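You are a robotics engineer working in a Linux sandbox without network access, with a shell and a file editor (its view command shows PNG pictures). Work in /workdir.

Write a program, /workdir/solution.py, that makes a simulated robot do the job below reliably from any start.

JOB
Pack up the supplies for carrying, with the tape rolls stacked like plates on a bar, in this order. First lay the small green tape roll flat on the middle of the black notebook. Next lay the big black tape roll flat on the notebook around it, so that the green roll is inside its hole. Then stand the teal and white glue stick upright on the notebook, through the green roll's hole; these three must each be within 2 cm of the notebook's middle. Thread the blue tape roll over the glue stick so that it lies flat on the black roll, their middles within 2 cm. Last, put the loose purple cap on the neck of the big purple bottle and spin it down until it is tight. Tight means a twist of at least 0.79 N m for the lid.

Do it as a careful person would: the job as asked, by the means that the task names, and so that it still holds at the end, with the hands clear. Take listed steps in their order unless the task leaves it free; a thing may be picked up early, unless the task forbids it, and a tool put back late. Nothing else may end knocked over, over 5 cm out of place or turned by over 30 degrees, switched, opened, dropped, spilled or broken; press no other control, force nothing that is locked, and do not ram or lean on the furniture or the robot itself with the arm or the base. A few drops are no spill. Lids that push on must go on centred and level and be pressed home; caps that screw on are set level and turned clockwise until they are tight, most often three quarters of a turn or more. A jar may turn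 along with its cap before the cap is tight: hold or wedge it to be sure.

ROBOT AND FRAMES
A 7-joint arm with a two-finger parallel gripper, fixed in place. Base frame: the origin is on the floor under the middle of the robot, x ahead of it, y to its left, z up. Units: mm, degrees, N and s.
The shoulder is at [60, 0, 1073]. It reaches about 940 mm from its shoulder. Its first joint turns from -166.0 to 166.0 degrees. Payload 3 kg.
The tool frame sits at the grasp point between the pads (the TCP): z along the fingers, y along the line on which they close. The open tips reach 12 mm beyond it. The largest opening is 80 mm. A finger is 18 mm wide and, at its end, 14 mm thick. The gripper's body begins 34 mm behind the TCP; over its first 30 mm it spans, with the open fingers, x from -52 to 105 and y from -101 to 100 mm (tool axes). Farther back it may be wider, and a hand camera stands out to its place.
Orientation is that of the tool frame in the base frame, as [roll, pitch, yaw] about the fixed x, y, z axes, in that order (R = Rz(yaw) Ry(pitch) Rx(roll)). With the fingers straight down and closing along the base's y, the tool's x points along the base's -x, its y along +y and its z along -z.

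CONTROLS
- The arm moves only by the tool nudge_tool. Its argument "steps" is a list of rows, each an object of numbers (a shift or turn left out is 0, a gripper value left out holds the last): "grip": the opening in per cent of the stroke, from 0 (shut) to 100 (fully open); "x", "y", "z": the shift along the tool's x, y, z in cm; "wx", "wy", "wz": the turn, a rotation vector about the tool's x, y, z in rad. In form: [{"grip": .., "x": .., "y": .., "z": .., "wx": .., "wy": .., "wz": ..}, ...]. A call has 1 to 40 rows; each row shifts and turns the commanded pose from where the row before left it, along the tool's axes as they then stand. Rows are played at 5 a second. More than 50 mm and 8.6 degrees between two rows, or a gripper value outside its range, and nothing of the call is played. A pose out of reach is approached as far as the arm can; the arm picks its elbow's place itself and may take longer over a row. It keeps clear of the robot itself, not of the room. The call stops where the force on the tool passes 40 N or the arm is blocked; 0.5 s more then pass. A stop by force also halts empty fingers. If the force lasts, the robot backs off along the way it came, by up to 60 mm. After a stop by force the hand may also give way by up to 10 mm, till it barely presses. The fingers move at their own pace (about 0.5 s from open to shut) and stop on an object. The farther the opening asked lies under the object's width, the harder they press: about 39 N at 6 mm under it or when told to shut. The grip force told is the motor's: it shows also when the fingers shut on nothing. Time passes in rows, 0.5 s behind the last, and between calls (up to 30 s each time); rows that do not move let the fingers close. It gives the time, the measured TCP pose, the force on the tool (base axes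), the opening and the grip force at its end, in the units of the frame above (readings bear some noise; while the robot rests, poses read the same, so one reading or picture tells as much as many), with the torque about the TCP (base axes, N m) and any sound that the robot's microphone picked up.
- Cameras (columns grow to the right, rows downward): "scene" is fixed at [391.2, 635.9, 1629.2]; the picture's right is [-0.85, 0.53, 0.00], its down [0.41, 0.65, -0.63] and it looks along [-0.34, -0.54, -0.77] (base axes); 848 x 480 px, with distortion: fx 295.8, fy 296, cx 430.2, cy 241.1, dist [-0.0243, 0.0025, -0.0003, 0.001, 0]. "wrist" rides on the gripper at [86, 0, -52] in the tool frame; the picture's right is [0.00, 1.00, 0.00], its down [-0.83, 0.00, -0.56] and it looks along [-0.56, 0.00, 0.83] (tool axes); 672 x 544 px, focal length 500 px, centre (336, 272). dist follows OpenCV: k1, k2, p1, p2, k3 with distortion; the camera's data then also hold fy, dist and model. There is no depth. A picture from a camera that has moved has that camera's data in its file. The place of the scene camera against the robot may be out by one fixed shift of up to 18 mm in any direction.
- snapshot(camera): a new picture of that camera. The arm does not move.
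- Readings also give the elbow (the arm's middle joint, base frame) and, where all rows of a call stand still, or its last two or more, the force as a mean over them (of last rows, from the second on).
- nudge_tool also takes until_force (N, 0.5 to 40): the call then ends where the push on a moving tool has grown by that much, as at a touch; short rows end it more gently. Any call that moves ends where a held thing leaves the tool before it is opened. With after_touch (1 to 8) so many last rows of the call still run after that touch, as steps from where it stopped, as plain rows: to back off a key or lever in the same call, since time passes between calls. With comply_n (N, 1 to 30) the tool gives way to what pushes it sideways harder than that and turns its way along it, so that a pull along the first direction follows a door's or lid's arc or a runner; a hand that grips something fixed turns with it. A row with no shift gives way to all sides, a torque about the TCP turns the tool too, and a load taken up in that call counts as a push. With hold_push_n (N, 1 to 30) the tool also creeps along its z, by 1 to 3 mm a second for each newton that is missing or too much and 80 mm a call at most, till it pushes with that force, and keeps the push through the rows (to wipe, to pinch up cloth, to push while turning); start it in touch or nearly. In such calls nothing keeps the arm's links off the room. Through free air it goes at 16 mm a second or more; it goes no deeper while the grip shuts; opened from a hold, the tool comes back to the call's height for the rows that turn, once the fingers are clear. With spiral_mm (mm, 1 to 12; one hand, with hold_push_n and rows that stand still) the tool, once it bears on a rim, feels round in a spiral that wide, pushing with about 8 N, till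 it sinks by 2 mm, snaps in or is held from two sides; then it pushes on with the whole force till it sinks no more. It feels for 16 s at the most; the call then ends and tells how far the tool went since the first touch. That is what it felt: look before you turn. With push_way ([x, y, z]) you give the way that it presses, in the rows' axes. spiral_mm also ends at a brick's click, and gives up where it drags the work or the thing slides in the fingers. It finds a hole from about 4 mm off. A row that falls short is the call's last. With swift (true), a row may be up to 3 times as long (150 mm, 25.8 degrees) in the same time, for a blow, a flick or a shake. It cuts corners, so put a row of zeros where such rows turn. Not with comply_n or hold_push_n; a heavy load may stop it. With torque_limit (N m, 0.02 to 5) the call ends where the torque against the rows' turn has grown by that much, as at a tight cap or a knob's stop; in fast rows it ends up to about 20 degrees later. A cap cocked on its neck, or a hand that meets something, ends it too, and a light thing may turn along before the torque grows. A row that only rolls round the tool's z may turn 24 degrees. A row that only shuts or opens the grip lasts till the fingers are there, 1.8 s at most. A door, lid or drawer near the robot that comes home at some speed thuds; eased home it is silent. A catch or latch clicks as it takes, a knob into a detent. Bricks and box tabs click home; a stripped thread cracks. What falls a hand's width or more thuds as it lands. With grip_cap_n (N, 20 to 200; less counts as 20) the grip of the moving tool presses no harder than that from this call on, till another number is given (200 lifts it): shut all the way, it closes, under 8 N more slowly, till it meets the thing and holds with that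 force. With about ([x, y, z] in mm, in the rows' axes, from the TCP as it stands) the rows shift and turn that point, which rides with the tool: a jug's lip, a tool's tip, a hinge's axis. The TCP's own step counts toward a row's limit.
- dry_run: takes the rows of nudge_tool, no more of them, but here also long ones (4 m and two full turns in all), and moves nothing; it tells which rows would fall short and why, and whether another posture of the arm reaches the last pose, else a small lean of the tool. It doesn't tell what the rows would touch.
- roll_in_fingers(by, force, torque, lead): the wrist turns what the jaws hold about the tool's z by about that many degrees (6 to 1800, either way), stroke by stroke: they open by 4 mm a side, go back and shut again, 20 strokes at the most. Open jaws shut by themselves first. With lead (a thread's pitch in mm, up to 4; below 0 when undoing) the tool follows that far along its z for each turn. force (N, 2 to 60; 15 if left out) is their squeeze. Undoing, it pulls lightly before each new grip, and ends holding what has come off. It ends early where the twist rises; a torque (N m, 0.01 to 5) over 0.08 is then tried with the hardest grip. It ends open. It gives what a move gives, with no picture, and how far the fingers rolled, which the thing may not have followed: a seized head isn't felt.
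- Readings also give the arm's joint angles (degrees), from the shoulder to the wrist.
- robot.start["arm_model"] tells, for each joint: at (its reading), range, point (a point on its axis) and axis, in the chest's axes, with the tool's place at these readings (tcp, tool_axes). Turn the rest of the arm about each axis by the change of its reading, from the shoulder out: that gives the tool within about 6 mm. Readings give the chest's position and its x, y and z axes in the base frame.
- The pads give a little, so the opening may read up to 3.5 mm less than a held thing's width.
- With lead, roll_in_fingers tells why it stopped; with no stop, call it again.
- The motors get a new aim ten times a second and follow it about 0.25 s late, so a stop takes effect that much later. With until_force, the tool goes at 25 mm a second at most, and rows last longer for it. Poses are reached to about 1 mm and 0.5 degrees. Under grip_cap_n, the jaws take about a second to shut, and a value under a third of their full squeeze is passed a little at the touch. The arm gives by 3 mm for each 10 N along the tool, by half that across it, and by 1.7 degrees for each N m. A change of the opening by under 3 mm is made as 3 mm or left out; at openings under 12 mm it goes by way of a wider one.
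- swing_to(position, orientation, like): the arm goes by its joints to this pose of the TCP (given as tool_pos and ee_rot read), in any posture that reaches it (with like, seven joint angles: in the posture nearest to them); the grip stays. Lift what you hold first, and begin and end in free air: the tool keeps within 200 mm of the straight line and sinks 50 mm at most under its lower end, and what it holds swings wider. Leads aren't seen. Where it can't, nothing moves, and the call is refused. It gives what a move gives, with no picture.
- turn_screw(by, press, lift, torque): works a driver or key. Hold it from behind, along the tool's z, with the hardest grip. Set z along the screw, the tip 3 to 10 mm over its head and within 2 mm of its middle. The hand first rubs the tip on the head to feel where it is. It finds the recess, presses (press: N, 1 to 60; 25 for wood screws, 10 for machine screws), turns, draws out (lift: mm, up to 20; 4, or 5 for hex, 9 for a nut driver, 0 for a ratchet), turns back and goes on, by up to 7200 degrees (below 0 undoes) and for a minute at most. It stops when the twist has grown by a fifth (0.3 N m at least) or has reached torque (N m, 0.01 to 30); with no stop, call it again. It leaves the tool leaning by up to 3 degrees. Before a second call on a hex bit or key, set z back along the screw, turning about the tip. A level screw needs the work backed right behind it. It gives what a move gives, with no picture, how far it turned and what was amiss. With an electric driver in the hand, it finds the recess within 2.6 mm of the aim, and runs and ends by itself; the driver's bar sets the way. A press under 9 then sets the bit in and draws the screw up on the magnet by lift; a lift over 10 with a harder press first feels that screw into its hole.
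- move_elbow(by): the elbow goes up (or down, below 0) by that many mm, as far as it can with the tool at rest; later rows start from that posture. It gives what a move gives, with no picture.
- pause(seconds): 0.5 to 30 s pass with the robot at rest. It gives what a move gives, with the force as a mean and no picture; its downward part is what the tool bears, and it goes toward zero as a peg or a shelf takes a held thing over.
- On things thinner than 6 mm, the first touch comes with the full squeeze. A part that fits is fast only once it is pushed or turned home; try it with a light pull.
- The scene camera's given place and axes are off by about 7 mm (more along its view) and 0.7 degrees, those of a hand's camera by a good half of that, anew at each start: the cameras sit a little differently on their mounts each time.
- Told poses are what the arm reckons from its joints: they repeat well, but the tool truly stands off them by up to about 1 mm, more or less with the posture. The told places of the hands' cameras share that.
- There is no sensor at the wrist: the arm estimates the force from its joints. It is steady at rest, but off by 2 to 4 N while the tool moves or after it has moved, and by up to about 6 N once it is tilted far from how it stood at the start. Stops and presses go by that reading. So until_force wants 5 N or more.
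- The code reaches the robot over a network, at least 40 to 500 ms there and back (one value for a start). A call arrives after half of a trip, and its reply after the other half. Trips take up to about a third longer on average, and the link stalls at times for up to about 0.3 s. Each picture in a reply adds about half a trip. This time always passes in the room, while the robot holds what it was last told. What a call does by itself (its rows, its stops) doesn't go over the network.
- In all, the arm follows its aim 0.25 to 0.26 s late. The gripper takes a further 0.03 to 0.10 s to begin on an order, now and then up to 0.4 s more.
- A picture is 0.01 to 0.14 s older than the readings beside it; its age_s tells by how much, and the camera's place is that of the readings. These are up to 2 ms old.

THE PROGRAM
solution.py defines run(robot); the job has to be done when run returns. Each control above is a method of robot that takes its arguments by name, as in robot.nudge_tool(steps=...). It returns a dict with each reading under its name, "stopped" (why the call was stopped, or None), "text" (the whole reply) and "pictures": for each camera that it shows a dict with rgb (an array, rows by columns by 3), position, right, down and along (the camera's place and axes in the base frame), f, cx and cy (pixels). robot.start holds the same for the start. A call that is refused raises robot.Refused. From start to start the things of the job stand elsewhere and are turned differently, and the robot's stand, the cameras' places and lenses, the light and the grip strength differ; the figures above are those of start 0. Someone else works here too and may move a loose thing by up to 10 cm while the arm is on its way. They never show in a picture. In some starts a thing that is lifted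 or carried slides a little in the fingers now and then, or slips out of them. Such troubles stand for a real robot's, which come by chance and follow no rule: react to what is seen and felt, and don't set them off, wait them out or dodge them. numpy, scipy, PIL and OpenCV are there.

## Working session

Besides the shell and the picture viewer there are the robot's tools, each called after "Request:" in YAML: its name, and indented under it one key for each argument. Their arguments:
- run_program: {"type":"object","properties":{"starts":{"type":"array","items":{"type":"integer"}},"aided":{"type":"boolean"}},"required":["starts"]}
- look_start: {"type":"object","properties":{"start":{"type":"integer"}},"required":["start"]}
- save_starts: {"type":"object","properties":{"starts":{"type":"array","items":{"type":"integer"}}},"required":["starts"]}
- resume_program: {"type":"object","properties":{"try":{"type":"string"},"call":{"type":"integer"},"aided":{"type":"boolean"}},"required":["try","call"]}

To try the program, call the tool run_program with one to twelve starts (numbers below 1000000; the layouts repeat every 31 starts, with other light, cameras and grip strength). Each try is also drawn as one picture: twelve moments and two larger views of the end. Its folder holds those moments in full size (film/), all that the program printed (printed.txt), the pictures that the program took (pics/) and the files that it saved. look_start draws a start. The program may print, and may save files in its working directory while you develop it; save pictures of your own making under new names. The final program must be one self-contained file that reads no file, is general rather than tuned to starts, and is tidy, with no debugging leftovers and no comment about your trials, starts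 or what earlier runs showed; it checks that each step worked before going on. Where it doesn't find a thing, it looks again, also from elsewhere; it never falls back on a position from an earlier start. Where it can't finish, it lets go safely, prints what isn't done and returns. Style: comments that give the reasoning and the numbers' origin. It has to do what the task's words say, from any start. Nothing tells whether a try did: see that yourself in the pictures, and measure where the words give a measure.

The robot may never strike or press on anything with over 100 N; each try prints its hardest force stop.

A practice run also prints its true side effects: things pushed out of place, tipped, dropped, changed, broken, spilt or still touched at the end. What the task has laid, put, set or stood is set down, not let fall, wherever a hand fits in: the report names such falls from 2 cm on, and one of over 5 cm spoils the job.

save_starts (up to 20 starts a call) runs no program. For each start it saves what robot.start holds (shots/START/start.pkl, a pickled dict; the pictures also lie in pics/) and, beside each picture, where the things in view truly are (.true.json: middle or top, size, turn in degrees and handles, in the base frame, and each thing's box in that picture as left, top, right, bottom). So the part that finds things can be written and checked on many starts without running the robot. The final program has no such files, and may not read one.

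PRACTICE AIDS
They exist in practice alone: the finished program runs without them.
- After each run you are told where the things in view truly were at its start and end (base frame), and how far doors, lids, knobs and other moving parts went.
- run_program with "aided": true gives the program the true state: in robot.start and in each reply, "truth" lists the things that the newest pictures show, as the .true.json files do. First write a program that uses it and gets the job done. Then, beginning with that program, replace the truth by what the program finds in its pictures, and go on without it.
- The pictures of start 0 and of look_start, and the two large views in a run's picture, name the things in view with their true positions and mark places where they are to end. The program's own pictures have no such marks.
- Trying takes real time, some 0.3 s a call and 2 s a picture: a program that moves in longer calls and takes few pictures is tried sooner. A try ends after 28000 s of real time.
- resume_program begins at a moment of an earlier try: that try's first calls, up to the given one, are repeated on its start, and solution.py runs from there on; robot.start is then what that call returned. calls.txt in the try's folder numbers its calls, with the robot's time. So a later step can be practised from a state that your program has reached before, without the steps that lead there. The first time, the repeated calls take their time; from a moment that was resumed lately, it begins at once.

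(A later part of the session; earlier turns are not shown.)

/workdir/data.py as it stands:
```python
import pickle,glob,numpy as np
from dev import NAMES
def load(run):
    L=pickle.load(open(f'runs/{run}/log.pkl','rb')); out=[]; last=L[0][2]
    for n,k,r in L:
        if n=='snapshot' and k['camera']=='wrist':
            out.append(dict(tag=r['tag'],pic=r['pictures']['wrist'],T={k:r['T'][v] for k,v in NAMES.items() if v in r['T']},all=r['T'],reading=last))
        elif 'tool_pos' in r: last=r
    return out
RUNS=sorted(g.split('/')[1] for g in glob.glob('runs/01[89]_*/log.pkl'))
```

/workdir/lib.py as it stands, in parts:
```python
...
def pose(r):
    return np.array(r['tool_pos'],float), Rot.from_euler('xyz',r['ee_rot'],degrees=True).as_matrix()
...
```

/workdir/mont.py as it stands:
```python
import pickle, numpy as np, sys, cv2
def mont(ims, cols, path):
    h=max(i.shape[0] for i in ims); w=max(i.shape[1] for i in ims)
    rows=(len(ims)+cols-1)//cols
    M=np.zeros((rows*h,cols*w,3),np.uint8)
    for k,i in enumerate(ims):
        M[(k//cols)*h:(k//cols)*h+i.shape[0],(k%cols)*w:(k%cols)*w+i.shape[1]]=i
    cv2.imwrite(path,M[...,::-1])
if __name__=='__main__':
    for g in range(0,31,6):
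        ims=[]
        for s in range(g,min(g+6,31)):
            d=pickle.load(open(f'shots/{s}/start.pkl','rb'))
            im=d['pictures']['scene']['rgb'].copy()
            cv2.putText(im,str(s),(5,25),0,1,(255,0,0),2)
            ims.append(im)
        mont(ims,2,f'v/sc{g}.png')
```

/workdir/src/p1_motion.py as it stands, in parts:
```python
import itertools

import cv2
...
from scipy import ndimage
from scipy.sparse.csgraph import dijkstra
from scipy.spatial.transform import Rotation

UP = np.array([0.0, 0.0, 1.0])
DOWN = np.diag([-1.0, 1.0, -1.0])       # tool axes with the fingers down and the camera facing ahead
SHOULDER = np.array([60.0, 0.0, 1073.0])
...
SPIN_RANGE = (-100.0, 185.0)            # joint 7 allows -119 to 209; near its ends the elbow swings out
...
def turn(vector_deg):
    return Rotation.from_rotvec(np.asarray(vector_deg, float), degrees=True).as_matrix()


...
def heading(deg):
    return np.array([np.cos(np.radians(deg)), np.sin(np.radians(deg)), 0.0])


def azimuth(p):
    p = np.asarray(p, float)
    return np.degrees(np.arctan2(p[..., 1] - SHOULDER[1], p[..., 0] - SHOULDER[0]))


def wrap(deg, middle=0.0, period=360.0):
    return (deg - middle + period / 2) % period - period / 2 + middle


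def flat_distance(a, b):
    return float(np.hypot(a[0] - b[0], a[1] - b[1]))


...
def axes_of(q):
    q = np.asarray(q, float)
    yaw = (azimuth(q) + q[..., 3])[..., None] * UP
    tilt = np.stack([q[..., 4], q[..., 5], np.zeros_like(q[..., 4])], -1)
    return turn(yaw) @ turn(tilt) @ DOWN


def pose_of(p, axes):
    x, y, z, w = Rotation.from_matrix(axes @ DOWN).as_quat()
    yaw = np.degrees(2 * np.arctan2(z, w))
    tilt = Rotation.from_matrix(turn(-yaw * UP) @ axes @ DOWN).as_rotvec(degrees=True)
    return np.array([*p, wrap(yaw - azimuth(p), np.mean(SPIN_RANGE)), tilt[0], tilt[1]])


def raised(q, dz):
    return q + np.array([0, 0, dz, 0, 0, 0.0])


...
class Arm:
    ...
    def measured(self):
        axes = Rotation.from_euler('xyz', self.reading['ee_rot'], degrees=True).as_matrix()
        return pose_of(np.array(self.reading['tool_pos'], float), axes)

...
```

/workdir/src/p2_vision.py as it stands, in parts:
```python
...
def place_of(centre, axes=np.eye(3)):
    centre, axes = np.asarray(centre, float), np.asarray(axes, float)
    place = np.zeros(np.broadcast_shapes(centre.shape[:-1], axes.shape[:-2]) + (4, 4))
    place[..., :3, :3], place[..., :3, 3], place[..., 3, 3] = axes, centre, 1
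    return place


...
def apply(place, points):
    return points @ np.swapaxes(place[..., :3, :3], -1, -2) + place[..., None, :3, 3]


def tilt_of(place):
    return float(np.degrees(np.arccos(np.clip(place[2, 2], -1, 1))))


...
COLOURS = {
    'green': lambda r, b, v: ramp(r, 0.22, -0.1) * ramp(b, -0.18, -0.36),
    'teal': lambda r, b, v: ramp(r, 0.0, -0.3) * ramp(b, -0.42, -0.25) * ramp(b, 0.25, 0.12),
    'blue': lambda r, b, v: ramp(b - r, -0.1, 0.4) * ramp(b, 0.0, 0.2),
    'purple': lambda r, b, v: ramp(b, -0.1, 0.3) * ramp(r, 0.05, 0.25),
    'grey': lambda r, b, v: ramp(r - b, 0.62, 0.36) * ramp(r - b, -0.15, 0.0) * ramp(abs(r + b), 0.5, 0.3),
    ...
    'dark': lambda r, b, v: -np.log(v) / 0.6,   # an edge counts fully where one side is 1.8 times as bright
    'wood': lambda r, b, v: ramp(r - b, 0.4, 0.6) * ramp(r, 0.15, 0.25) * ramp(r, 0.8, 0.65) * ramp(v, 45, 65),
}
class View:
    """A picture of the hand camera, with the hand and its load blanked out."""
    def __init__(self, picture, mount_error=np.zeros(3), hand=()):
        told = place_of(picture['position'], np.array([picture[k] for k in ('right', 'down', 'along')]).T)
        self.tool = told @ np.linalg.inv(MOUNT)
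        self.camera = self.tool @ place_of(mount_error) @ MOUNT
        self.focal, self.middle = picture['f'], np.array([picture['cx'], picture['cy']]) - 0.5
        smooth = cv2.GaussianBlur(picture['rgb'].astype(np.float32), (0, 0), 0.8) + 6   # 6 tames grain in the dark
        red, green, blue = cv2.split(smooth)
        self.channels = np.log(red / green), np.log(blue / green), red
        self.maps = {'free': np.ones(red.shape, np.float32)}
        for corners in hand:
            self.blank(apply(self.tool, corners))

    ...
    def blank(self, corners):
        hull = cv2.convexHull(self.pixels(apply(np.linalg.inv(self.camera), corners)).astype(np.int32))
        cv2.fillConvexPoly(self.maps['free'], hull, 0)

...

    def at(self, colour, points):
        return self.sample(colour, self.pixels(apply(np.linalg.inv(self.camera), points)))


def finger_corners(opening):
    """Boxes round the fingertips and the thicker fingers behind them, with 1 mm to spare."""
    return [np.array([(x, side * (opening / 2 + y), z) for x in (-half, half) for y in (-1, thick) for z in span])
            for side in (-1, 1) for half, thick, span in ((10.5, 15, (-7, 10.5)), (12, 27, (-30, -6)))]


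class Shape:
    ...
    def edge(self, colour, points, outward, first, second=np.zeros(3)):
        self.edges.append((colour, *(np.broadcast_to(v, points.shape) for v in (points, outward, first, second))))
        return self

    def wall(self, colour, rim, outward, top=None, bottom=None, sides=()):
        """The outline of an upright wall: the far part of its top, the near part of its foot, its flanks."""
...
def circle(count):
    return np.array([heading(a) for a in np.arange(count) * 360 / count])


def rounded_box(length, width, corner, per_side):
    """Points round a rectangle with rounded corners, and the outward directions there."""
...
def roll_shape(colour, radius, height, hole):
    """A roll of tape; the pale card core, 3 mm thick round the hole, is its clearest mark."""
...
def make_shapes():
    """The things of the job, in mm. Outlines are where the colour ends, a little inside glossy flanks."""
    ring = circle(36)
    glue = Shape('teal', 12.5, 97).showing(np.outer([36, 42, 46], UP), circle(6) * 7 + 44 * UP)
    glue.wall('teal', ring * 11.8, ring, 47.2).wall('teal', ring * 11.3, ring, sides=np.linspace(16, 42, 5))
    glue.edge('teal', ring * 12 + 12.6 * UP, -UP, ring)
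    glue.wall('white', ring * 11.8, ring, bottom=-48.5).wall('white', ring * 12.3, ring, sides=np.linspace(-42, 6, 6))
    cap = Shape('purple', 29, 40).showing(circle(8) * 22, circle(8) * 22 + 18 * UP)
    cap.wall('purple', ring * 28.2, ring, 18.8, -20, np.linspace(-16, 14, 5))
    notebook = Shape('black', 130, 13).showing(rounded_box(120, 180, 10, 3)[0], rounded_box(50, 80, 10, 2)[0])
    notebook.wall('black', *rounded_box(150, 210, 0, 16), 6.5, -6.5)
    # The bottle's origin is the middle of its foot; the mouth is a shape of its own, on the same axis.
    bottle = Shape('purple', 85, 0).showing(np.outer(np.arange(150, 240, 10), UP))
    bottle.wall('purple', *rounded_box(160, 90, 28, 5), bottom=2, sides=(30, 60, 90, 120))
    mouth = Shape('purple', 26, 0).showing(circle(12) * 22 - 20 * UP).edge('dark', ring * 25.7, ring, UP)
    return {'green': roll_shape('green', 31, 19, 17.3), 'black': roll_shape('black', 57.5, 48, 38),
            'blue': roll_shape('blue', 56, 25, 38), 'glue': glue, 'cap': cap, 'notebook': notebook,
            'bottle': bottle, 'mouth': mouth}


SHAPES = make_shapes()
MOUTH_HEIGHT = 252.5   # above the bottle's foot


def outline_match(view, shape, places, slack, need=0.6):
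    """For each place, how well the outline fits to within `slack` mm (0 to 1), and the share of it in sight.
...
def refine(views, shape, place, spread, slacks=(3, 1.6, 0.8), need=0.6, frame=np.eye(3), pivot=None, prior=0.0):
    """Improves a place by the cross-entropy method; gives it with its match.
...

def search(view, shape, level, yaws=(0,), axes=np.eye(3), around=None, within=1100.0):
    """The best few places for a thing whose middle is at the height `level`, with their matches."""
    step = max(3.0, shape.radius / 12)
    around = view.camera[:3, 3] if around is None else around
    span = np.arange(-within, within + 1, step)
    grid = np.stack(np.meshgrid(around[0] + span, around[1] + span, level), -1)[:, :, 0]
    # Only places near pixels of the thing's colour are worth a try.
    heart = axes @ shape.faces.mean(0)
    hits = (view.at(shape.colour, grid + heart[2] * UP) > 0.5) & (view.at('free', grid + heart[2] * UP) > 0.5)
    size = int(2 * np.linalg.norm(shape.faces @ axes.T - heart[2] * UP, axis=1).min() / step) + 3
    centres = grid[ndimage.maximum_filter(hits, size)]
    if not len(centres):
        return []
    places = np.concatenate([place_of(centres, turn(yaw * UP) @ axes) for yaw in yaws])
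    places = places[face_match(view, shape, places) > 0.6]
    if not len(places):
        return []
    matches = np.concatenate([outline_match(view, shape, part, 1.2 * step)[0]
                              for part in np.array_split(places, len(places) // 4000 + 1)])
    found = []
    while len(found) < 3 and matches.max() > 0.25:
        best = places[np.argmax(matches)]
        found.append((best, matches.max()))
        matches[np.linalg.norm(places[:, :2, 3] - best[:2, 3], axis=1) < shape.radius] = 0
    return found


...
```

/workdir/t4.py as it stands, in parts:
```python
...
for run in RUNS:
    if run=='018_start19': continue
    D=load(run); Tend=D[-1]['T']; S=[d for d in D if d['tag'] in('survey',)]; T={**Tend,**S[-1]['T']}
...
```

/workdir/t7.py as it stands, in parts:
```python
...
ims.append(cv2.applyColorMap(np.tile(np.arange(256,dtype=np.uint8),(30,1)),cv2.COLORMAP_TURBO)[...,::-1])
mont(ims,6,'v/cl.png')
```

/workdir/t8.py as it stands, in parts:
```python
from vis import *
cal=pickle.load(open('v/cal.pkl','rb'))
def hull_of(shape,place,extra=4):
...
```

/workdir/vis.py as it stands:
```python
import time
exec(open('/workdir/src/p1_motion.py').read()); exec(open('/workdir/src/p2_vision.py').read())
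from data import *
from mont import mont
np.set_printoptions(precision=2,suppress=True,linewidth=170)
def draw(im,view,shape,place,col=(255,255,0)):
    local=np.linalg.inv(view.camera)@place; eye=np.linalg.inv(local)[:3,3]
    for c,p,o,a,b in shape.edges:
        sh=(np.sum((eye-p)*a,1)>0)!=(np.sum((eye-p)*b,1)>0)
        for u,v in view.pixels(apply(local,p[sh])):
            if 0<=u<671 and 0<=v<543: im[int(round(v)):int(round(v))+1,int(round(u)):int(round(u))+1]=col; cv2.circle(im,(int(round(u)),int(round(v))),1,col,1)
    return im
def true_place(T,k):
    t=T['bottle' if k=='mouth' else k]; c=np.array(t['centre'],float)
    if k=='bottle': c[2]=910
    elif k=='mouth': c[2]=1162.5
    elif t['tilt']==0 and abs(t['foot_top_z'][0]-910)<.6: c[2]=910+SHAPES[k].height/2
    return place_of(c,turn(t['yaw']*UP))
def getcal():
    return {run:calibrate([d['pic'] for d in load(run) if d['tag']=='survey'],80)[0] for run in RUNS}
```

View /workdir/v/h.png

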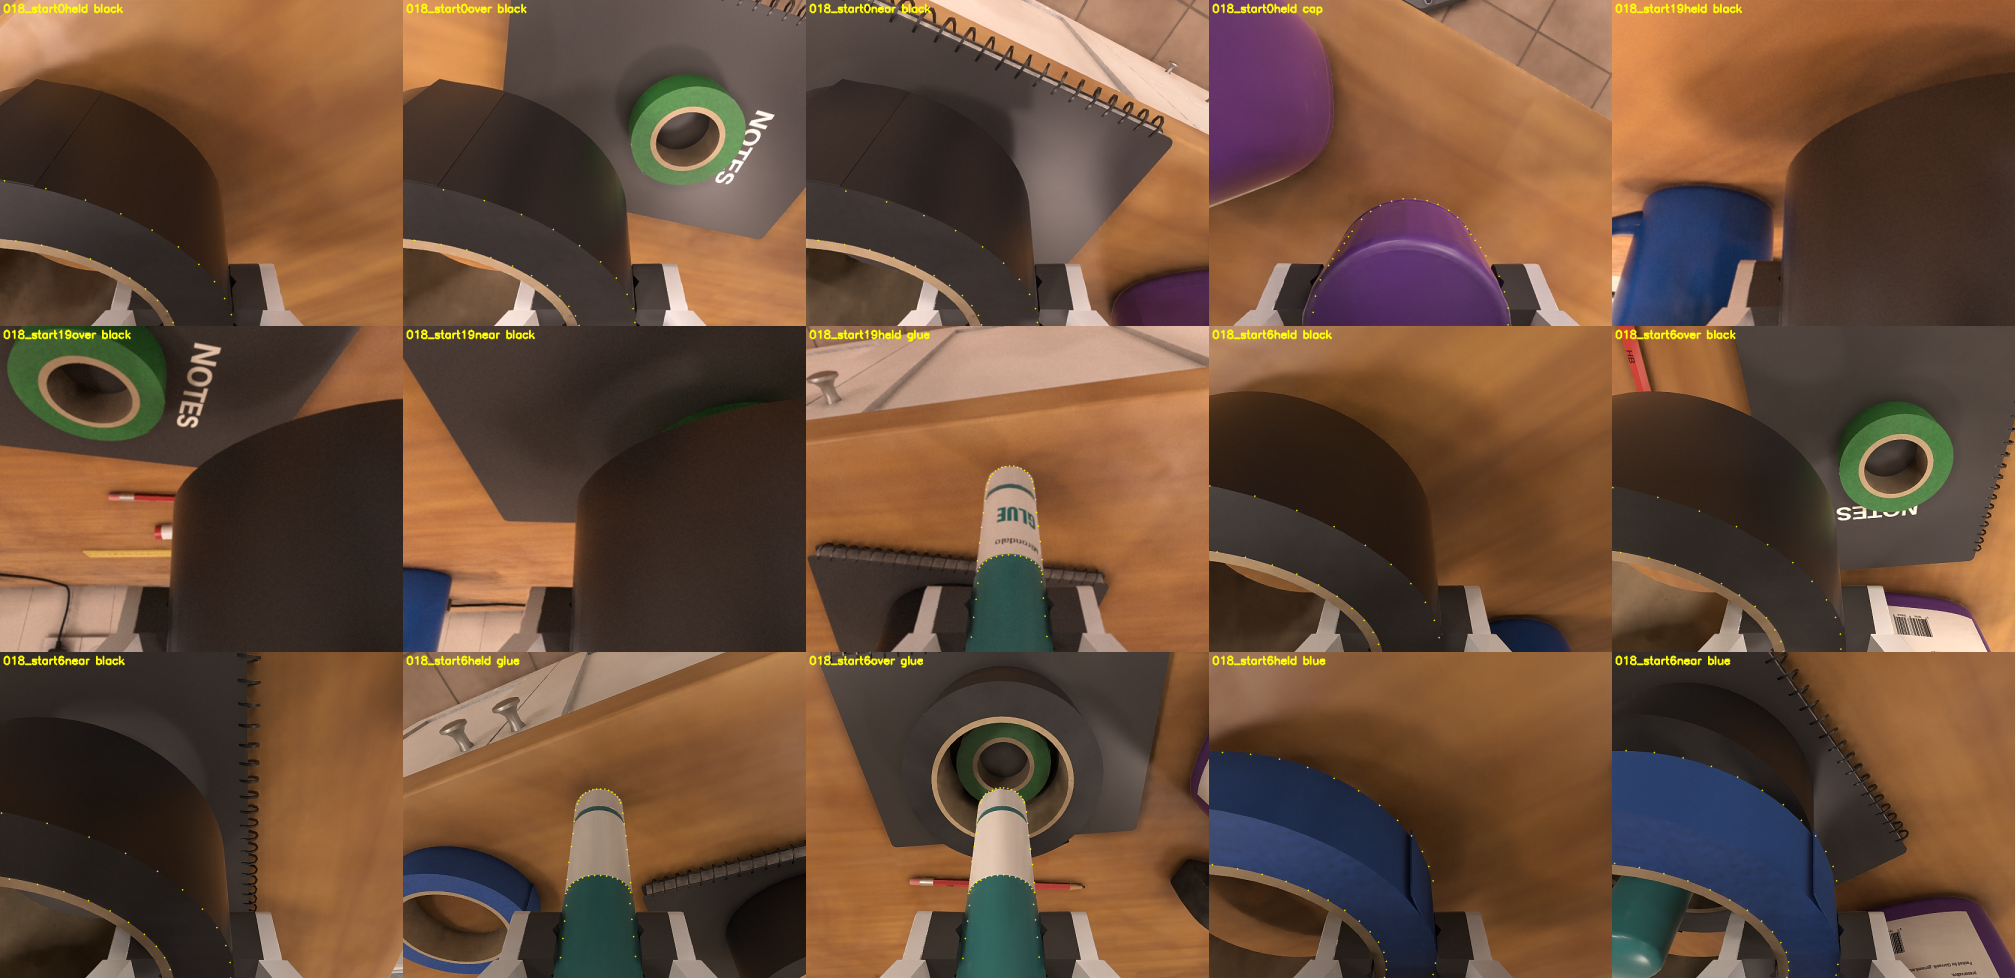

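```bash
cd /workdir; cat > src/p3_bench.py <<'E'


def stacked_height(*names):
    return sum(SHAPES[name].height for name in names)


def corners_of(name, place, spare):
    """Points whose hull covers a thing, with `spare` mm all round."""
    shape = SHAPES[name]
    if name == 'notebook':
        return apply(place, rounded_box(155 + 2 * spare, 210 + 2 * spare, 0, 2)[0])
    if name == 'mouth':
        body = rounded_box(165 + 2 * spare, 92 + 2 * spare, 28, 2)[0] - MOUTH_HEIGHT * UP
        return apply(place, np.vstack([body, body + 200 * UP, circle(8) * (32 + spare) + 2 * spare * UP]))
    return apply(place, np.vstack([circle(16) * (shape.radius + spare) + end * (shape.height / 2 + spare) * UP
                                   for end in (-1, 1)]))


def level_grid(step, level):
    """Points of a level plane over all that the arm can reach."""
    span = np.arange(-1100, 1100, step)
    return np.stack(np.meshgrid(SHOULDER[0] + span, SHOULDER[1] + span, level), -1)[:, :, 0]


def counter_height(views):
    """The height at which neighbouring pictures agree best on the grain of the wood."""
    def agreement(level):
        grid, grains = level_grid(5.0, level), []
        for view in views:
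            shade, wood = view.at('dark', grid), cv2.erode(view.at('wood', grid) * view.at('free', grid), np.ones((5, 5)))
            grains.append(np.clip(shade - cv2.GaussianBlur(shade, (0, 0), 1.5), -0.05, 0.05) * wood)
        return sum(np.sum(a * b) for a, b in zip(grains, grains[1:]))

    rough = max(np.arange(700, 1060, 10.0), key=agreement)   # from a low table up to the shoulder
    return float(max(rough + np.arange(-8, 9, 2), key=agreement))


class Bench:
    """What is known of the counter and of the things on it."""

    def __init__(self, views):
        self.level = counter_height(views)
        self.places = {}                  # where each thing was last seen; the bottle goes by its mouth
        self.clutter = np.zeros((0, 4))   # posts that cover everything else
        grid = level_grid(10.0, self.level)
        # The varnished wood is far more orange than floor and walls.
        warmth = np.max([view.at('warm', grid) * (view.at('free', grid) > 0.99) for view in views], 0)
        patches = ndimage.label(ndimage.binary_opening(warmth > np.percentile(warmth[warmth > 0], 90) - 0.3, iterations=2))[0]
        largest = patches == 1 + np.argmax(np.bincount(patches.ravel())[1:])
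        self.edge = ConvexHull(grid[largest][:, :2]).equations

    def overhang(self, points):
        """How far points lie beyond the counter's edge; below 0 over the counter."""
        return np.max(points[..., :2] @ self.edge[:, :2].T + self.edge[:, 2], -1)

    def resting_level(self, name):
        return self.level + (MOUTH_HEIGHT if name == 'mouth' else SHAPES[name].height / 2)

    def find_afar(self, name, views):
        """Looks for a thing on the counter in wide views; tells whether it was there."""
        shape, oblong = SHAPES[name], name == 'notebook'
        found = [refine([view], shape, place, [4, 4, 0, 0, 0, 4 * oblong], (4, 2.5)) for view in views
                 for place, _ in search(view, shape, self.resting_level(name), range(0, 180, 10) if oblong else (0,))
                 if self.overhang(place[:3, 3]) < 0]
        place, match = max(found, key=lambda pair: pair[1], default=(None, 0))
        if match >= GOOD_MATCH:
            self.note(name, place, views)
        return match >= GOOD_MATCH

    def note(self, name, place, views):
        if name == 'mouth':
            # The round mouth tells nothing of how the bottle is turned; its body does.
            if name in self.places and flat_distance(place[:3, 3], self.places[name][:3, 3]) < 20:
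                place = place_of(place[:3, 3], self.places[name][:3, :3])
            else:
                feet = place_of(place[:3, 3] - MOUTH_HEIGHT * UP, turn(np.outer(range(0, 180, 4), UP)))
                matches = np.sum([np.prod(outline_match(view, SHAPES['bottle'], feet, 8), 0) for view in views], 0)
                place = place_of(place[:3, 3], feet[np.argmax(matches), :3, :3])
        self.places[name] = place

    def map_clutter(self, views):
        """Covers all other things with posts: a column is taken as filled for as long as no view sees wood through it."""
        for view, (name, place) in itertools.product(views, self.places.items()):
            view.blank(corners_of(name, place, 10))
        grid = level_grid(10.0, self.level)

        def sight(points):
            free = np.array([view.at('free', points) > 0.99 for view in views])
            return free, np.any(free & np.array([view.at('wood', points) > 0.5 for view in views]), 0)

        bare = ndimage.binary_erosion(sight(grid)[1]).astype(np.uint8)
        filled, top = self.overhang(grid) < -10, np.zeros(bare.shape)
        stands = np.zeros_like(filled)
        for height in range(10, 300, 10):
            points = grid + height * UP
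            free, clear = sight(points)
            filled &= ~clear & (free.sum(0) >= 2)
            top[filled] = height
            # A flat cloth fills columns too, but only a standing thing hides wood that another view sees.
            for view, sees in zip(views, free):
                eye = view.camera[:3, 3]
                behind = eye + (points - eye) * (eye[2] - self.level) / (eye[2] - self.level - height)
                cells = ((behind - grid[0, 0])[..., :2] / 10).astype(np.float32)
                stands |= filled & sees & (cv2.remap(bare, cells, None, cv2.INTER_NEAREST) > 0)
        tops = ndimage.maximum_filter(top * stands * (top >= 30), 2)[::2, ::2]
        spots = grid[::2, ::2][tops > 0] - 5
        self.clutter = np.column_stack([spots[:, :2], np.full(len(spots), 20), self.level + 10 + tops[tops > 0]])

    def posts(self, skip=(), floor=True):
        """All obstacles as posts. The floor is as high as the notebook, which also covers pens and the like."""
        posts = [(0, 0, 5000, self.level + stacked_height('notebook'))] if floor else []
        for name, place in self.places.items():
            if name == 'mouth':
                # The body is 165 x 92 mm and ends 17 mm under the mouth; the collar stands 31 mm over it.
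                posts += [(*point[:2], 48, point[2]) for point in apply(place, np.array([[x, 0, -17] for x in (-38, 0, 38)]))]
                posts += [(*place[:2, 3], 32, place[2, 3] + 31)] * (name not in skip)
            elif name != 'notebook' and name not in skip:
                points = corners_of(name, place, 0)
                posts.append((*place[:2, 3], np.linalg.norm(points[:, :2] - place[:2, 3], axis=1).max(), points[:, 2].max()))
        return np.vstack([np.reshape(posts, (-1, 4)), self.clutter])
E
python3 - <<'E'
import re
p='/workdir/src/p1_motion.py'; s=open(p).read()
s=s.replace("from scipy.sparse.csgraph import dijkstra\n","from scipy.sparse.csgraph import dijkstra\nfrom scipy.spatial import ConvexHull\n")
old=s[s.index("def pose_of"):s.index("def raised")]
new='''def pose_of(p, axes):
    quaternion = Rotation.from_matrix(axes @ DOWN).as_quat()
    yaw = np.degrees(2 * np.arctan2(quaternion[..., 2:3], quaternion[..., 3:]))
    tilt = Rotation.from_matrix(turn(-yaw * UP) @ axes @ DOWN).as_rotvec(degrees=True)
    return np.concatenate([p, wrap(yaw - azimuth(p)[..., None], np.mean(SPIN_RANGE)), tilt[..., :2]], -1)


'''
s=s.replace(old,new); open(p,'w').write(s)
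p='/workdir/src/p2_vision.py'; s=open(p).read()
s=s.replace("    'wood': lambda","    'warm': lambda r, b, v: r - b,\n    'wood': lambda")
s=s.replace("MOUTH_HEIGHT = 252.5   # above the bottle's foot\n","MOUTH_HEIGHT = 252.5   # above the bottle's foot\nGOOD_MATCH = 0.5       # half of the outline in sight must be borne out by the picture\n")
open(p,'w').write(s)
p='/workdir/vis.py'; s=open(p).read()
s=s.replace("exec(open('/workdir/src/p2_vision.py').read())","exec(open('/workdir/src/p2_vision.py').read()); exec(open('/workdir/src/p3_bench.py').read())"); open(p,'w').write(s)
E
cat > t9.py <<'E'
from vis import *
cal=pickle.load(open('v/cal.pkl','rb')); ims=[]
for run in RUNS:
    if run=='018_start19': continue
    D=load(run); S=[d for d in D if d['tag'] in('survey','far')]
    T={}; A={}
    for d in D[::-1]:
        if d['tag'] not in ('survey','far'): T.update(d['T']); A.update(d['all'])
    T.update(S[-1]['T']); A.update(S[-1]['all'])
    V=[View(d['pic'],cal[run],finger_corners(80)) for d in S]; t=time.time()
    b=Bench(V[:7]); line='%s L%.0f'%(run,b.level)
    for k in ('green','black','glue','blue','notebook','mouth','cap'):
        if b.find_afar(k,V):
            P=true_place(T,k); Q=b.places[k]; line+=' %s %.0f'%(k[:4],flat_distance(P[:3,3],Q[:3,3]))
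            if k in('mouth','notebook'): line+='/%.0f°'%wrap(np.degrees(np.arctan2(Q[1,0],Q[0,0])-np.arctan2(P[1,0],P[0,0])),0,180)
        else: line+=' %s MISSING'%k
    b.map_clutter(V); print(line,len(b.clutter),'posts %.0fs'%(time.time()-t))
    im=np.zeros((570,370,3),np.uint8); px=lambda c:(int((c[0]+80)*.3),int((c[1]+800)*.3))
    g=np.stack(np.meshgrid(np.arange(370)/.3-80,np.arange(570)/.3-800),-1); im[b.overhang(g)<0]=(40,25,0)
    P=b.posts(floor=False)
    for p in P[np.argsort(P[:,3])]: cv2.circle(im,px(p),int(p[2]*.3),(int(min(p[3]-910,255)),)*3,-1)
    for k,t_ in A.items():
        c=t_['centre']
        if 'size' in t_: cv2.circle(im,px(c),int(min(t_['size'][:2])*.15)+1,(255,0,0) if k not in NAMES.values() else (0,255,0),1); cv2.putText(im,k[:3],px(c),0,.3,(255,128,0))
    cv2.putText(im,run,(5,12),0,.4,(255,255,0)); ims.append(im[60:540,40:])
mont(ims,6,'v/cl.png')
E
python3 t9.py
```

```text
018_start0 L914 gree 5 blac 4 glue 8 blue 5 note 3/-0° mout 4/2° cap 7 38 posts 13s
018_start6 L912 gree 6 blac 6 glue 4 blue 3 note 4/-0° mout 6/-2° cap 4 37 posts 11s
019_start1 L912 gree 0 blac 2 glue 1 blue 2 note 4/0° mout 2/-5° cap 2 41 posts 11s
019_start17 L916 gree 8 blac 9 glue 7 blue 10 note 12/-1° mout 8/-5° cap 10 59 posts 11s
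019_start19 L910 gree 3 blac 8 glue 2 blue 3 note 1/-0° mout 5/-2° cap 5 40 posts 9s
019_start2 L908 gree 1 blac 1 glue 3 blue 1 note 2/-0° mout 3/-2° cap 2 44 posts 11s
019_start24 L908 gree 2 blac 1 glue 2 blue 0 note 2/-0° mout 2/-4° cap 3 41 posts 11s
019_start3 L914 gree 4 blac 6 glue 7 blue 3 note 2/-0° mout 3/-9° cap 2 42 posts 11s
019_start4 L900 gree 5 blac 5 glue 2 blue 9 note 10/0° mout 18/-7° cap 6 70 posts 11s
019_start5 L906 gree 4 blac 4 glue 5 blue 3 note 7/0° mout 8/3° cap 7 28 posts 11s
019_start7 L908 gree 1 blac 4 glue 1 blue 4 note 4/-1° mout 1/-1° cap 5 55 posts 10s
019_start8 L904 gree 2 blac 6 glue 3 blue 6 note 4/0° mout 12/-5° cap 5 58 posts 9s
```

View /workdir/v/cl.png

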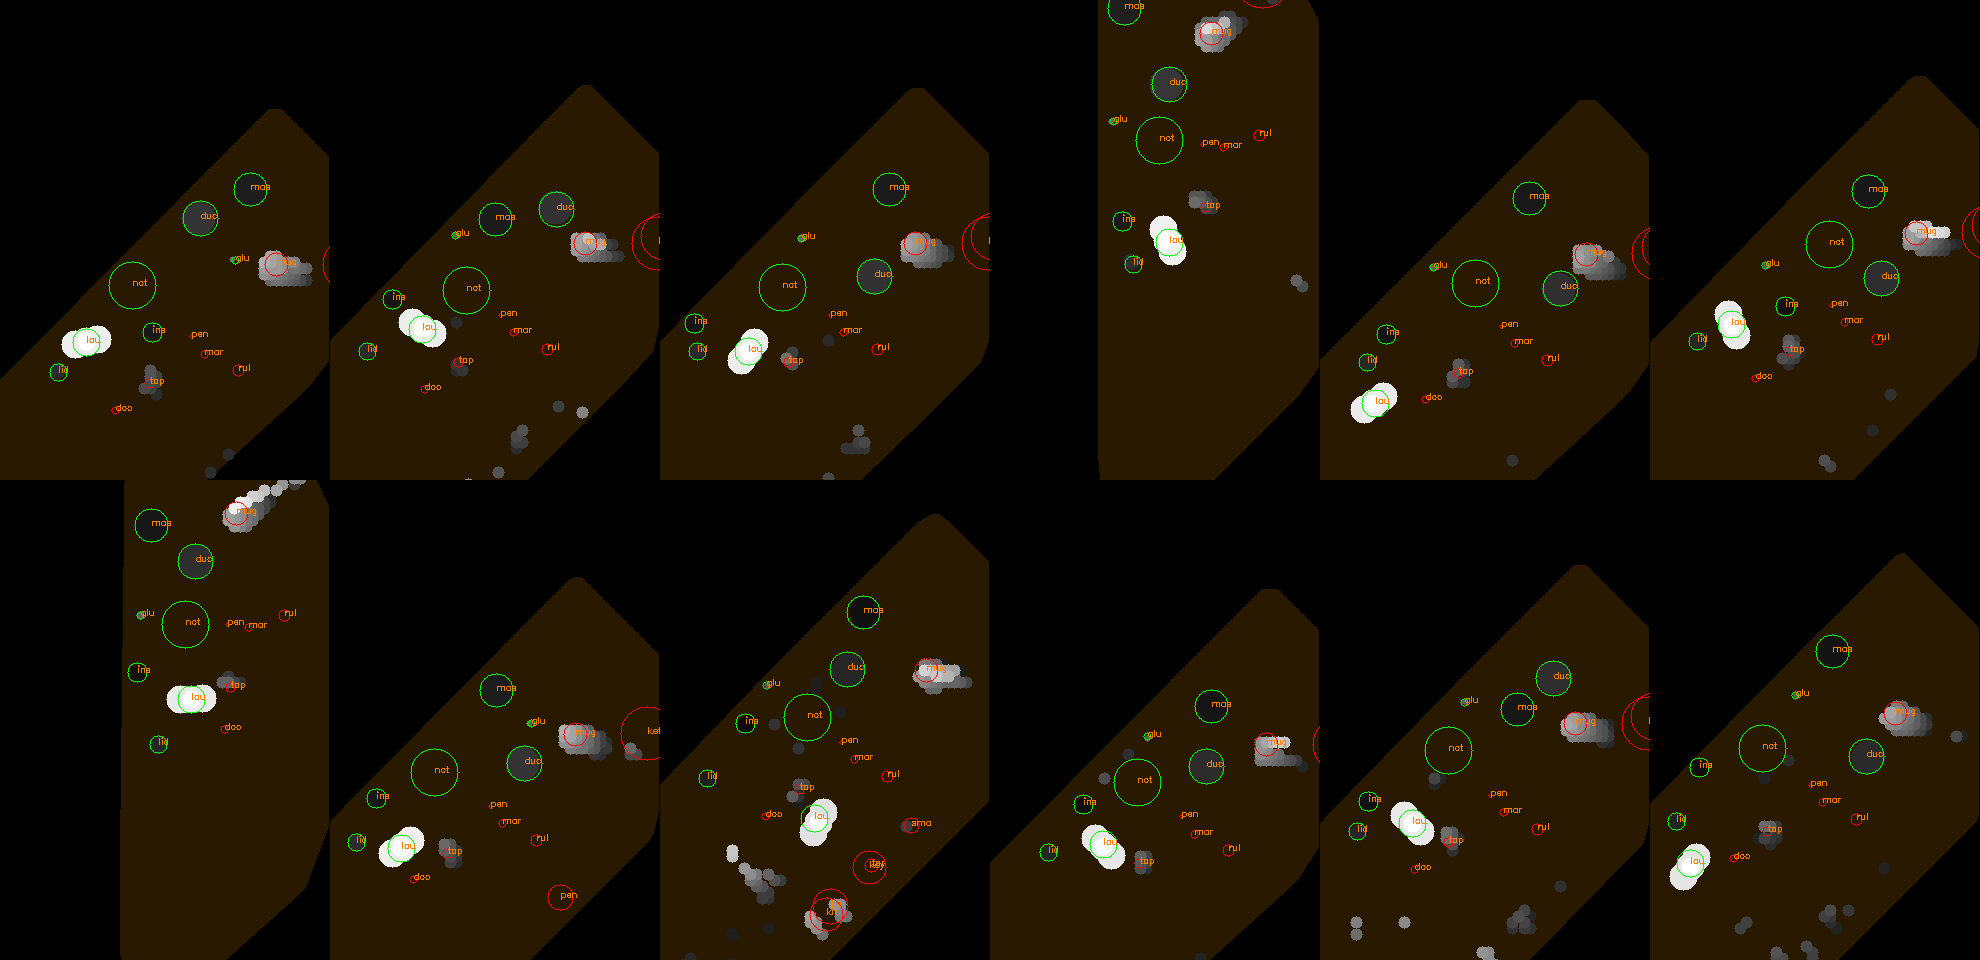

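```bash
cd /workdir; cat > t10.py <<'E'
from vis import *
cal=pickle.load(open('v/cal.pkl','rb')); ims=[]
for run in RUNS:
    if run=='018_start19': continue
    D=load(run); S=[d for d in D if d['tag'] in('survey','far')]
    V=[View(d['pic'],cal[run],finger_corners(80)) for d in S]; t=time.time()
    b=Bench(V[:7]); line='%s L%.0f'%(run,b.level); E=[]
    for k in ('green','black','blue','notebook'):
        b.find_afar(k,V); sh=SHAPES[k]; zs=[]
        for v in V:
            if outline_match(v,sh,b.places[k][None],3)[1][0]>.9:
                Q,m=refine([v],sh,b.places[k],[6,6,8,0,0,2*(k=='notebook')],(5,3,1.6,1.))
                if m>.5: zs.append(Q[2,3]-sh.height/2)
        line+=' %s %s'%(k,np.round(zs)); E+=zs*(k in('black','blue'))
    print(line,'-> %.1f'%np.median(E))
E
python3 t10.py
```

```text
018_start0 L914 green [907. 906. 905. 907. 908. 909.] black [908. 907. 909. 908.] blue [907. 907. 908. 908.] notebook [902. 901.] -> 907.8
018_start6 L912 green [909. 908. 908.] black [905. 903. 905.] blue [909. 909. 907. 911.] notebook [899. 901.] -> 907.4
019_start1 L912 green [913. 913. 912.] black [909. 910. 909.] blue [910. 911. 910.] notebook [902. 902. 903.] -> 909.8
019_start17 L916 green [909. 911. 912.] black [904. 904. 907. 904.] blue [907. 909. 908.] notebook [901. 901.] -> 906.7
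019_start19 L910 green [906. 910. 909. 913. 911.] black [902. 910. 906.] blue [910. 913. 911.] notebook [896. 902. 903.] -> 910.2
019_start2 L908 green [907. 908. 908. 910. 909. 907.] black [910. 909. 909. 909. 909.] blue [911. 909. 910. 910.] notebook [899. 897. 897. 904.] -> 909.5
019_start24 L908 green [911. 909. 907.] black [911. 910. 909. 910. 909. 910.] blue [909. 908. 909. 910.] notebook [902. 901. 905. 906.] -> 909.5
019_start3 L914 green [906. 907. 909.] black [903. 906. 909. 906.] blue [909. 911. 912.] notebook [899. 902.] -> 908.8
019_start4 L900 green [] black [910. 907. 907. 911.] blue [911. 909. 910.] notebook [899. 900. 900.] -> 909.8
019_start5 L906 green [908. 908. 909. 908.] black [907. 908. 910. 908. 908.] blue [909. 910. 909. 908.] notebook [897. 899. 904. 903.] -> 908.3
019_start7 L908 green [909. 912. 911.] black [910. 911. 910.] blue [912. 911. 911. 910.] notebook [902. 903.] -> 911.0
019_start8 L904 green [918. 914.] black [910. 912. 912.] blue [913. 914. 912. 912.] notebook [909. 908.] -> 911.9
```

```bash
cd /workdir; python3 - <<'E'
p='/workdir/src/p2_vision.py'; s=open(p).read()
old=s[s.index("        self.maps = {'free'"):s.index("    def at(self, colour, points):")]
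new='''        self.maps = {}
        self.free = np.ones(red.shape, np.float32)
        self.free = self.without([apply(self.tool, corners) for corners in hand]).free

    def pixels(self, local):
        return (local[..., :2] * (self.focal / np.maximum(local[..., 2:], 1)) + self.middle).astype(np.float32)

    def without(self, solids):
        """The same view with the given solids, each the hull of some points, blanked out as well."""
        view = copy.copy(self)
        view.free = self.free.copy()
        for corners in solids:
            local = apply(np.linalg.inv(self.camera), corners)
            if local[:, 2].max() > 1:
                cv2.fillConvexPoly(view.free, cv2.convexHull(np.clip(self.pixels(local), -2e4, 2e4).astype(np.int32)), 0)
        return view

    def sample(self, colour, pixels):
        if colour != 'free' and colour not in self.maps:
            self.maps[colour] = COLOURS[colour](*self.channels).astype(np.float32)
        return np.vstack([cv2.remap(self.maps.get(colour, self.free), part, None, cv2.INTER_LINEAR)
                          for part in np.array_split(pixels, len(pixels) // 30000 + 1)])

'''
s=s.replace(old,new)
s=s.replace("rounded_box(150, 210, 0, 16)","rounded_box(148, 207, 0, 16)")
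s=s.replace("""    return {'green': roll_shape('green', 31, 19, 17.3), 'black': roll_shape('black', 57.5, 48, 38),
""","""    # In the hand, little of the black roll's top is in sight, and its flank stands out against the counter.
    held_black = roll_shape('black', 57.5, 48, 38).wall('dark', circle(48) * 57.2, circle(48), None, -24, (-12, 0, 12))
    return {'green': roll_shape('green', 31, 19, 17.3), 'black': roll_shape('black', 57.5, 48, 38),
""").replace("'bottle': bottle, 'mouth': mouth}","'bottle': bottle, 'mouth': mouth, 'held black': held_black}")
open(p,'w').write(s)
p='/workdir/src/p1_motion.py'; s=open(p).read()
s=s.replace("import itertools\n","import collections\nimport copy\n")
s+='''
    def swing(self, pose):
        """Goes by the joints, into the posture with the elbow straight up; for free air only."""
        angles = Rotation.from_matrix(axes_of(pose)).as_euler('xyz', degrees=True)
        like = [float(azimuth(pose)), -10, 0, 95, 0, 90, float(-pose[3])]
        self.reading = self.robot.swing_to(position=pose[:3].tolist(), orientation=angles.tolist(), like=like)
        self.aim = self.measured()

    def raise_elbow(self):
        """The elbow lags sideways in wide moves, whereas the planning counts on it being up."""
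        if abs(np.cross(heading(azimuth(self.aim)), np.array(self.reading['elbow']) - SHOULDER)[2]) > 45:
            self.reading = self.robot.move_elbow(by=120)
'''
open(p,'w').write(s)
p='/workdir/src/p3_bench.py'; s=open(p).read()
s=s.replace('''        for view, (name, place) in itertools.product(views, self.places.items()):
            view.blank(corners_of(name, place, 10))
''','''        views = [view.without([corners_of(name, place, 10) for name, place in self.places.items()]) for view in views]
''')
s=s.replace('''        self.edge = ConvexHull(grid[largest][:, :2]).equations
''','''        self.edge = ConvexHull(grid[largest][:, :2]).equations
        # The big rolls' known sizes tell their distance, and so the counter's height, to about 2 mm.
        levels = [self.level]
        for name in ('black', 'blue'):
            for view in views if self.find_afar(name, views) else ():
                place, match = refine([view], SHAPES[name], self.places[name], [6, 6, 8, 0, 0, 0], (5, 3, 1.6, 1), 0.9)
                levels += [place[2, 3] - SHAPES[name].height / 2] * (match >= GOOD_MATCH)
        self.level = float(np.median(levels))
''')
s=s.replace('''    def note(self, name, place, views):
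''','''    def unhidden(self, name, view):
        """The view without whatever stands before the named thing."""
        target, eye = self.places[name][:3, 3], view.camera[:3, 3]
        solids = [part for other, place in self.places.items() if other != name for part in parts_of(other, place)]
        return view.without([part for part in solids if part[:, 2].max() > target[2] - SHAPES[name].height / 2 + 25
                             and flat_distance(part.mean(0), eye) < flat_distance(target, eye) + 10])

    def share_in_sight(self, name, view):
        return outline_match(self.unhidden(name, view), SHAPES[name], self.places[name][None], 2)[1][0]

    def find_near(self, name, view):
        """Looks for a thing in a close view, where it should be and else round about; tells whether it was there."""
        shape, believed, oblong = SHAPES[name], self.places[name], name == 'notebook'
        # The notebook has a ragged spiral on one side, and is too large to be all in sight.
        slacks, need = ((6, 4, 3), 0.3) if oblong else ((4, 2, 1), 0.45)

        def fit(view, place):
            level = place_of(place[:3, 3], turn(azimuth(place[:3, 0] + SHOULDER) * UP))
            best = refine([view], shape, level, [4, 4, 2.5 * (not oblong), 0, 0, 2 * oblong], slacks, need)
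            if name in ('notebook', 'mouth') or best[1] > 0.85:
                return best
            # Only a clearly better fit shows that the thing leans.
            leaning = refine([view], shape, place, [5, 5, 6, 7, 7, 0], (7, 5) + slacks, need)
            return leaning if leaning[1] > best[1] + 0.12 and tilt_of(leaning[0]) > 4 else best

        place, match = fit(self.unhidden(name, view), believed)
        if match < GOOD_MATCH + 0.1:
            # It lies on the counter, or on the notebook and what is stacked there.
            rises = (0,) if name in ('notebook', 'mouth') else (0, 13, 32, 61)
            others = [found for rise in rises for found in search(
                view, shape, self.resting_level(name) + rise, range(0, 180, 10) if oblong else (0,),
                around=believed[:3, 3], within=300, need=need)]
            others.sort(key=lambda pair: -pair[1])
            place, match = max([(place, match)] + [fit(view, other) for other, _ in others[:3]], key=lambda pair: pair[1])
        if match >= GOOD_MATCH:
            self.note(name, place, [view])
        return match >= GOOD_MATCH

    def note(self, name, place, views):
''')
s=s.replace('''def level_grid(step''','''def parts_of(name, place):
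    """A thing as convex parts: a roll is cut into sectors, so that its hole stays open."""
    shape = SHAPES[name]
    if not shape.hole:
        return [corners_of(name, place, 1)]
    return [apply(place, np.array([radius * heading(way + side) + end * shape.height / 2 * UP for side in (0, 20)
                                   for radius in (shape.hole, shape.radius) for end in (-1, 1)]))
            for way in range(0, 360, 20)]


def level_grid(step''')
open(p,'w').write(s)
p='/workdir/src/p2_vision.py'; s=open(p).read()
s=s.replace("around=None, within=1100.0):","around=None, within=1100.0, need=0.6):").replace("outline_match(view, shape, part, 1.2 * step)[0]","outline_match(view, shape, part, 1.2 * step, need)[0]")
open(p,'w').write(s)
E
cat > t11.py <<'E'
from vis import *
cal=pickle.load(open('v/cal.pkl','rb')); res={}; ims=[]
G={'green':'notebook','black':'green','glue':'green','blue':'glue'}
b=Bench.__new__(Bench); b.level=910; rng=np.random.default_rng(0)
for run in RUNS[2:]:
    for d in load(run):
        t=d['tag'].split()
        if t[0] not in('over','after'): continue
        v=View(d['pic'],cal[run],finger_corners(d['reading']['width']))
        PL={k:true_place(d['T'],k) for k in ('green','black','glue','blue','notebook','mouth') if k in d['T'] or k=='mouth'}
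        if t[0]=='over': v=v.without([corners_of(t[1],PL.pop(t[1]),4)]); ks=[G[t[1]]]
        else: ks=['notebook','green','black','glue','blue']; ks=ks[:ks.index(t[1])+1]
        for k in ks:
            b.places={n:p.copy() for n,p in PL.items()}; P=PL[k]; b.places[k][:3,3]+=rng.normal(size=3)*[2,2,1]
            sh=b.share_in_sight(k,v); t0=time.time(); ok=b.find_near(k,v); Q=b.places[k]
            m=outline_match(b.unhidden(k,v),SHAPES[k],Q[None],3 if k=='notebook' else 1,.3 if k=='notebook' else .45)[0][0]
            res.setdefault((d['tag'],k),[]).append((sh,ok,m,flat_distance(Q[:3,3],P[:3,3]),Q[2,3]-P[2,3],tilt_of(Q),time.time()-t0))
for k,r in res.items():
    r=np.array(r,float); o=r[r[:,1]>0]
    print(k,len(r),'share %.2f-%.2f'%(r[:,0].min(),r[:,0].max()),'ok',len(o),'m',np.percentile(r[:,2],[0,50]),*(['xy',np.percentile(o[:,3],[50,100]),'z',np.percentile(o[:,4],[0,100]),'tilt',o[:,5].max().round()] if len(o) else []),'%.1fs'%r[:,6].mean())
E
python3 t11.py
```

```text
('over green', 'notebook') 11 share 0.48-0.69 ok 11 m [0.9  0.98] xy [2.31 5.68] z [-2.02  1.82] tilt 0.0 0.0s
('after green', 'notebook') 11 share 0.44-0.81 ok 11 m [0.86 0.98] xy [2.44 6.18] z [-1.49  2.  ] tilt 0.0 0.0s
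('after green', 'green') 11 share 1.00-1.00 ok 11 m [0.89 0.94] xy [1.26 2.83] z [1.32 2.95] tilt 0.0 0.0s
('over black', 'green') 13 share 0.00-1.00 ok 11 m [0.   0.93] xy [1.05 3.09] z [0.32 3.21] tilt 0.0 0.1s
('after black', 'notebook') 11 share 0.41-0.66 ok 11 m [0.49 0.74] xy [ 3.31 13.95] z [-1.25  0.84] tilt 0.0 0.0s
('after black', 'green') 11 share 0.66-0.88 ok 11 m [0.81 0.88] xy [1.29 3.03] z [1.78 3.45] tilt 0.0 0.1s
('after black', 'black') 11 share 0.88-1.00 ok 11 m [0.67 0.75] xy [1.37 2.22] z [-0.97  0.65] tilt 0.0 0.1s
('over glue', 'green') 11 share 0.59-0.62 ok 11 m [0.83 0.91] xy [1.22 3.38] z [2.57 5.73] tilt 0.0 0.0s
('after glue', 'notebook') 11 share 0.64-0.77 ok 11 m [0.85 0.87] xy [2.85 6.09] z [-1.71  1.07] tilt 0.0 0.0s
('after glue', 'green') 11 share 0.40-0.58 ok 11 m [0.78 0.86] xy [1.53 3.71] z [2.47 6.11] tilt 0.0 0.1s
('after glue', 'black') 11 share 0.86-0.92 ok 11 m [0.6  0.67] xy [1.19 2.33] z [-1.48  0.41] tilt 0.0 0.1s
('after glue', 'glue') 11 share 1.00-1.00 ok 11 m [0.52 0.58] xy [1.7  3.67] z [1.43 4.48] tilt 0.0 0.5s
('over blue', 'glue') 11 share 1.00-1.00 ok 11 m [0.52 0.6 ] xy [0.95 2.93] z [-0.48  2.97] tilt 5.0 0.4s
('after blue', 'notebook') 11 share 0.47-0.62 ok 9 m [0.26 0.58] xy [ 3.12 14.49] z [-0.7   1.81] tilt 0.0 0.0s
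('after blue', 'green') 11 share 0.32-0.42 ok 9 m [0.05 0.61] xy [1.17 2.98] z [2.66 4.65] tilt 0.0 0.1s
('after blue', 'black') 11 share 0.27-0.44 ok 0 m [-0.06  0.04] 0.2s
('after blue', 'glue') 11 share 0.87-1.00 ok 9 m [0.06 0.54] xy [2.19 4.4 ] z [-2.39  4.43] tilt 6.0 0.5s
('after blue', 'blue') 11 share 0.88-0.93 ok 11 m [0.95 0.97] xy [0.95 2.34] z [0.29 1.93] tilt 0.0 0.0s
```

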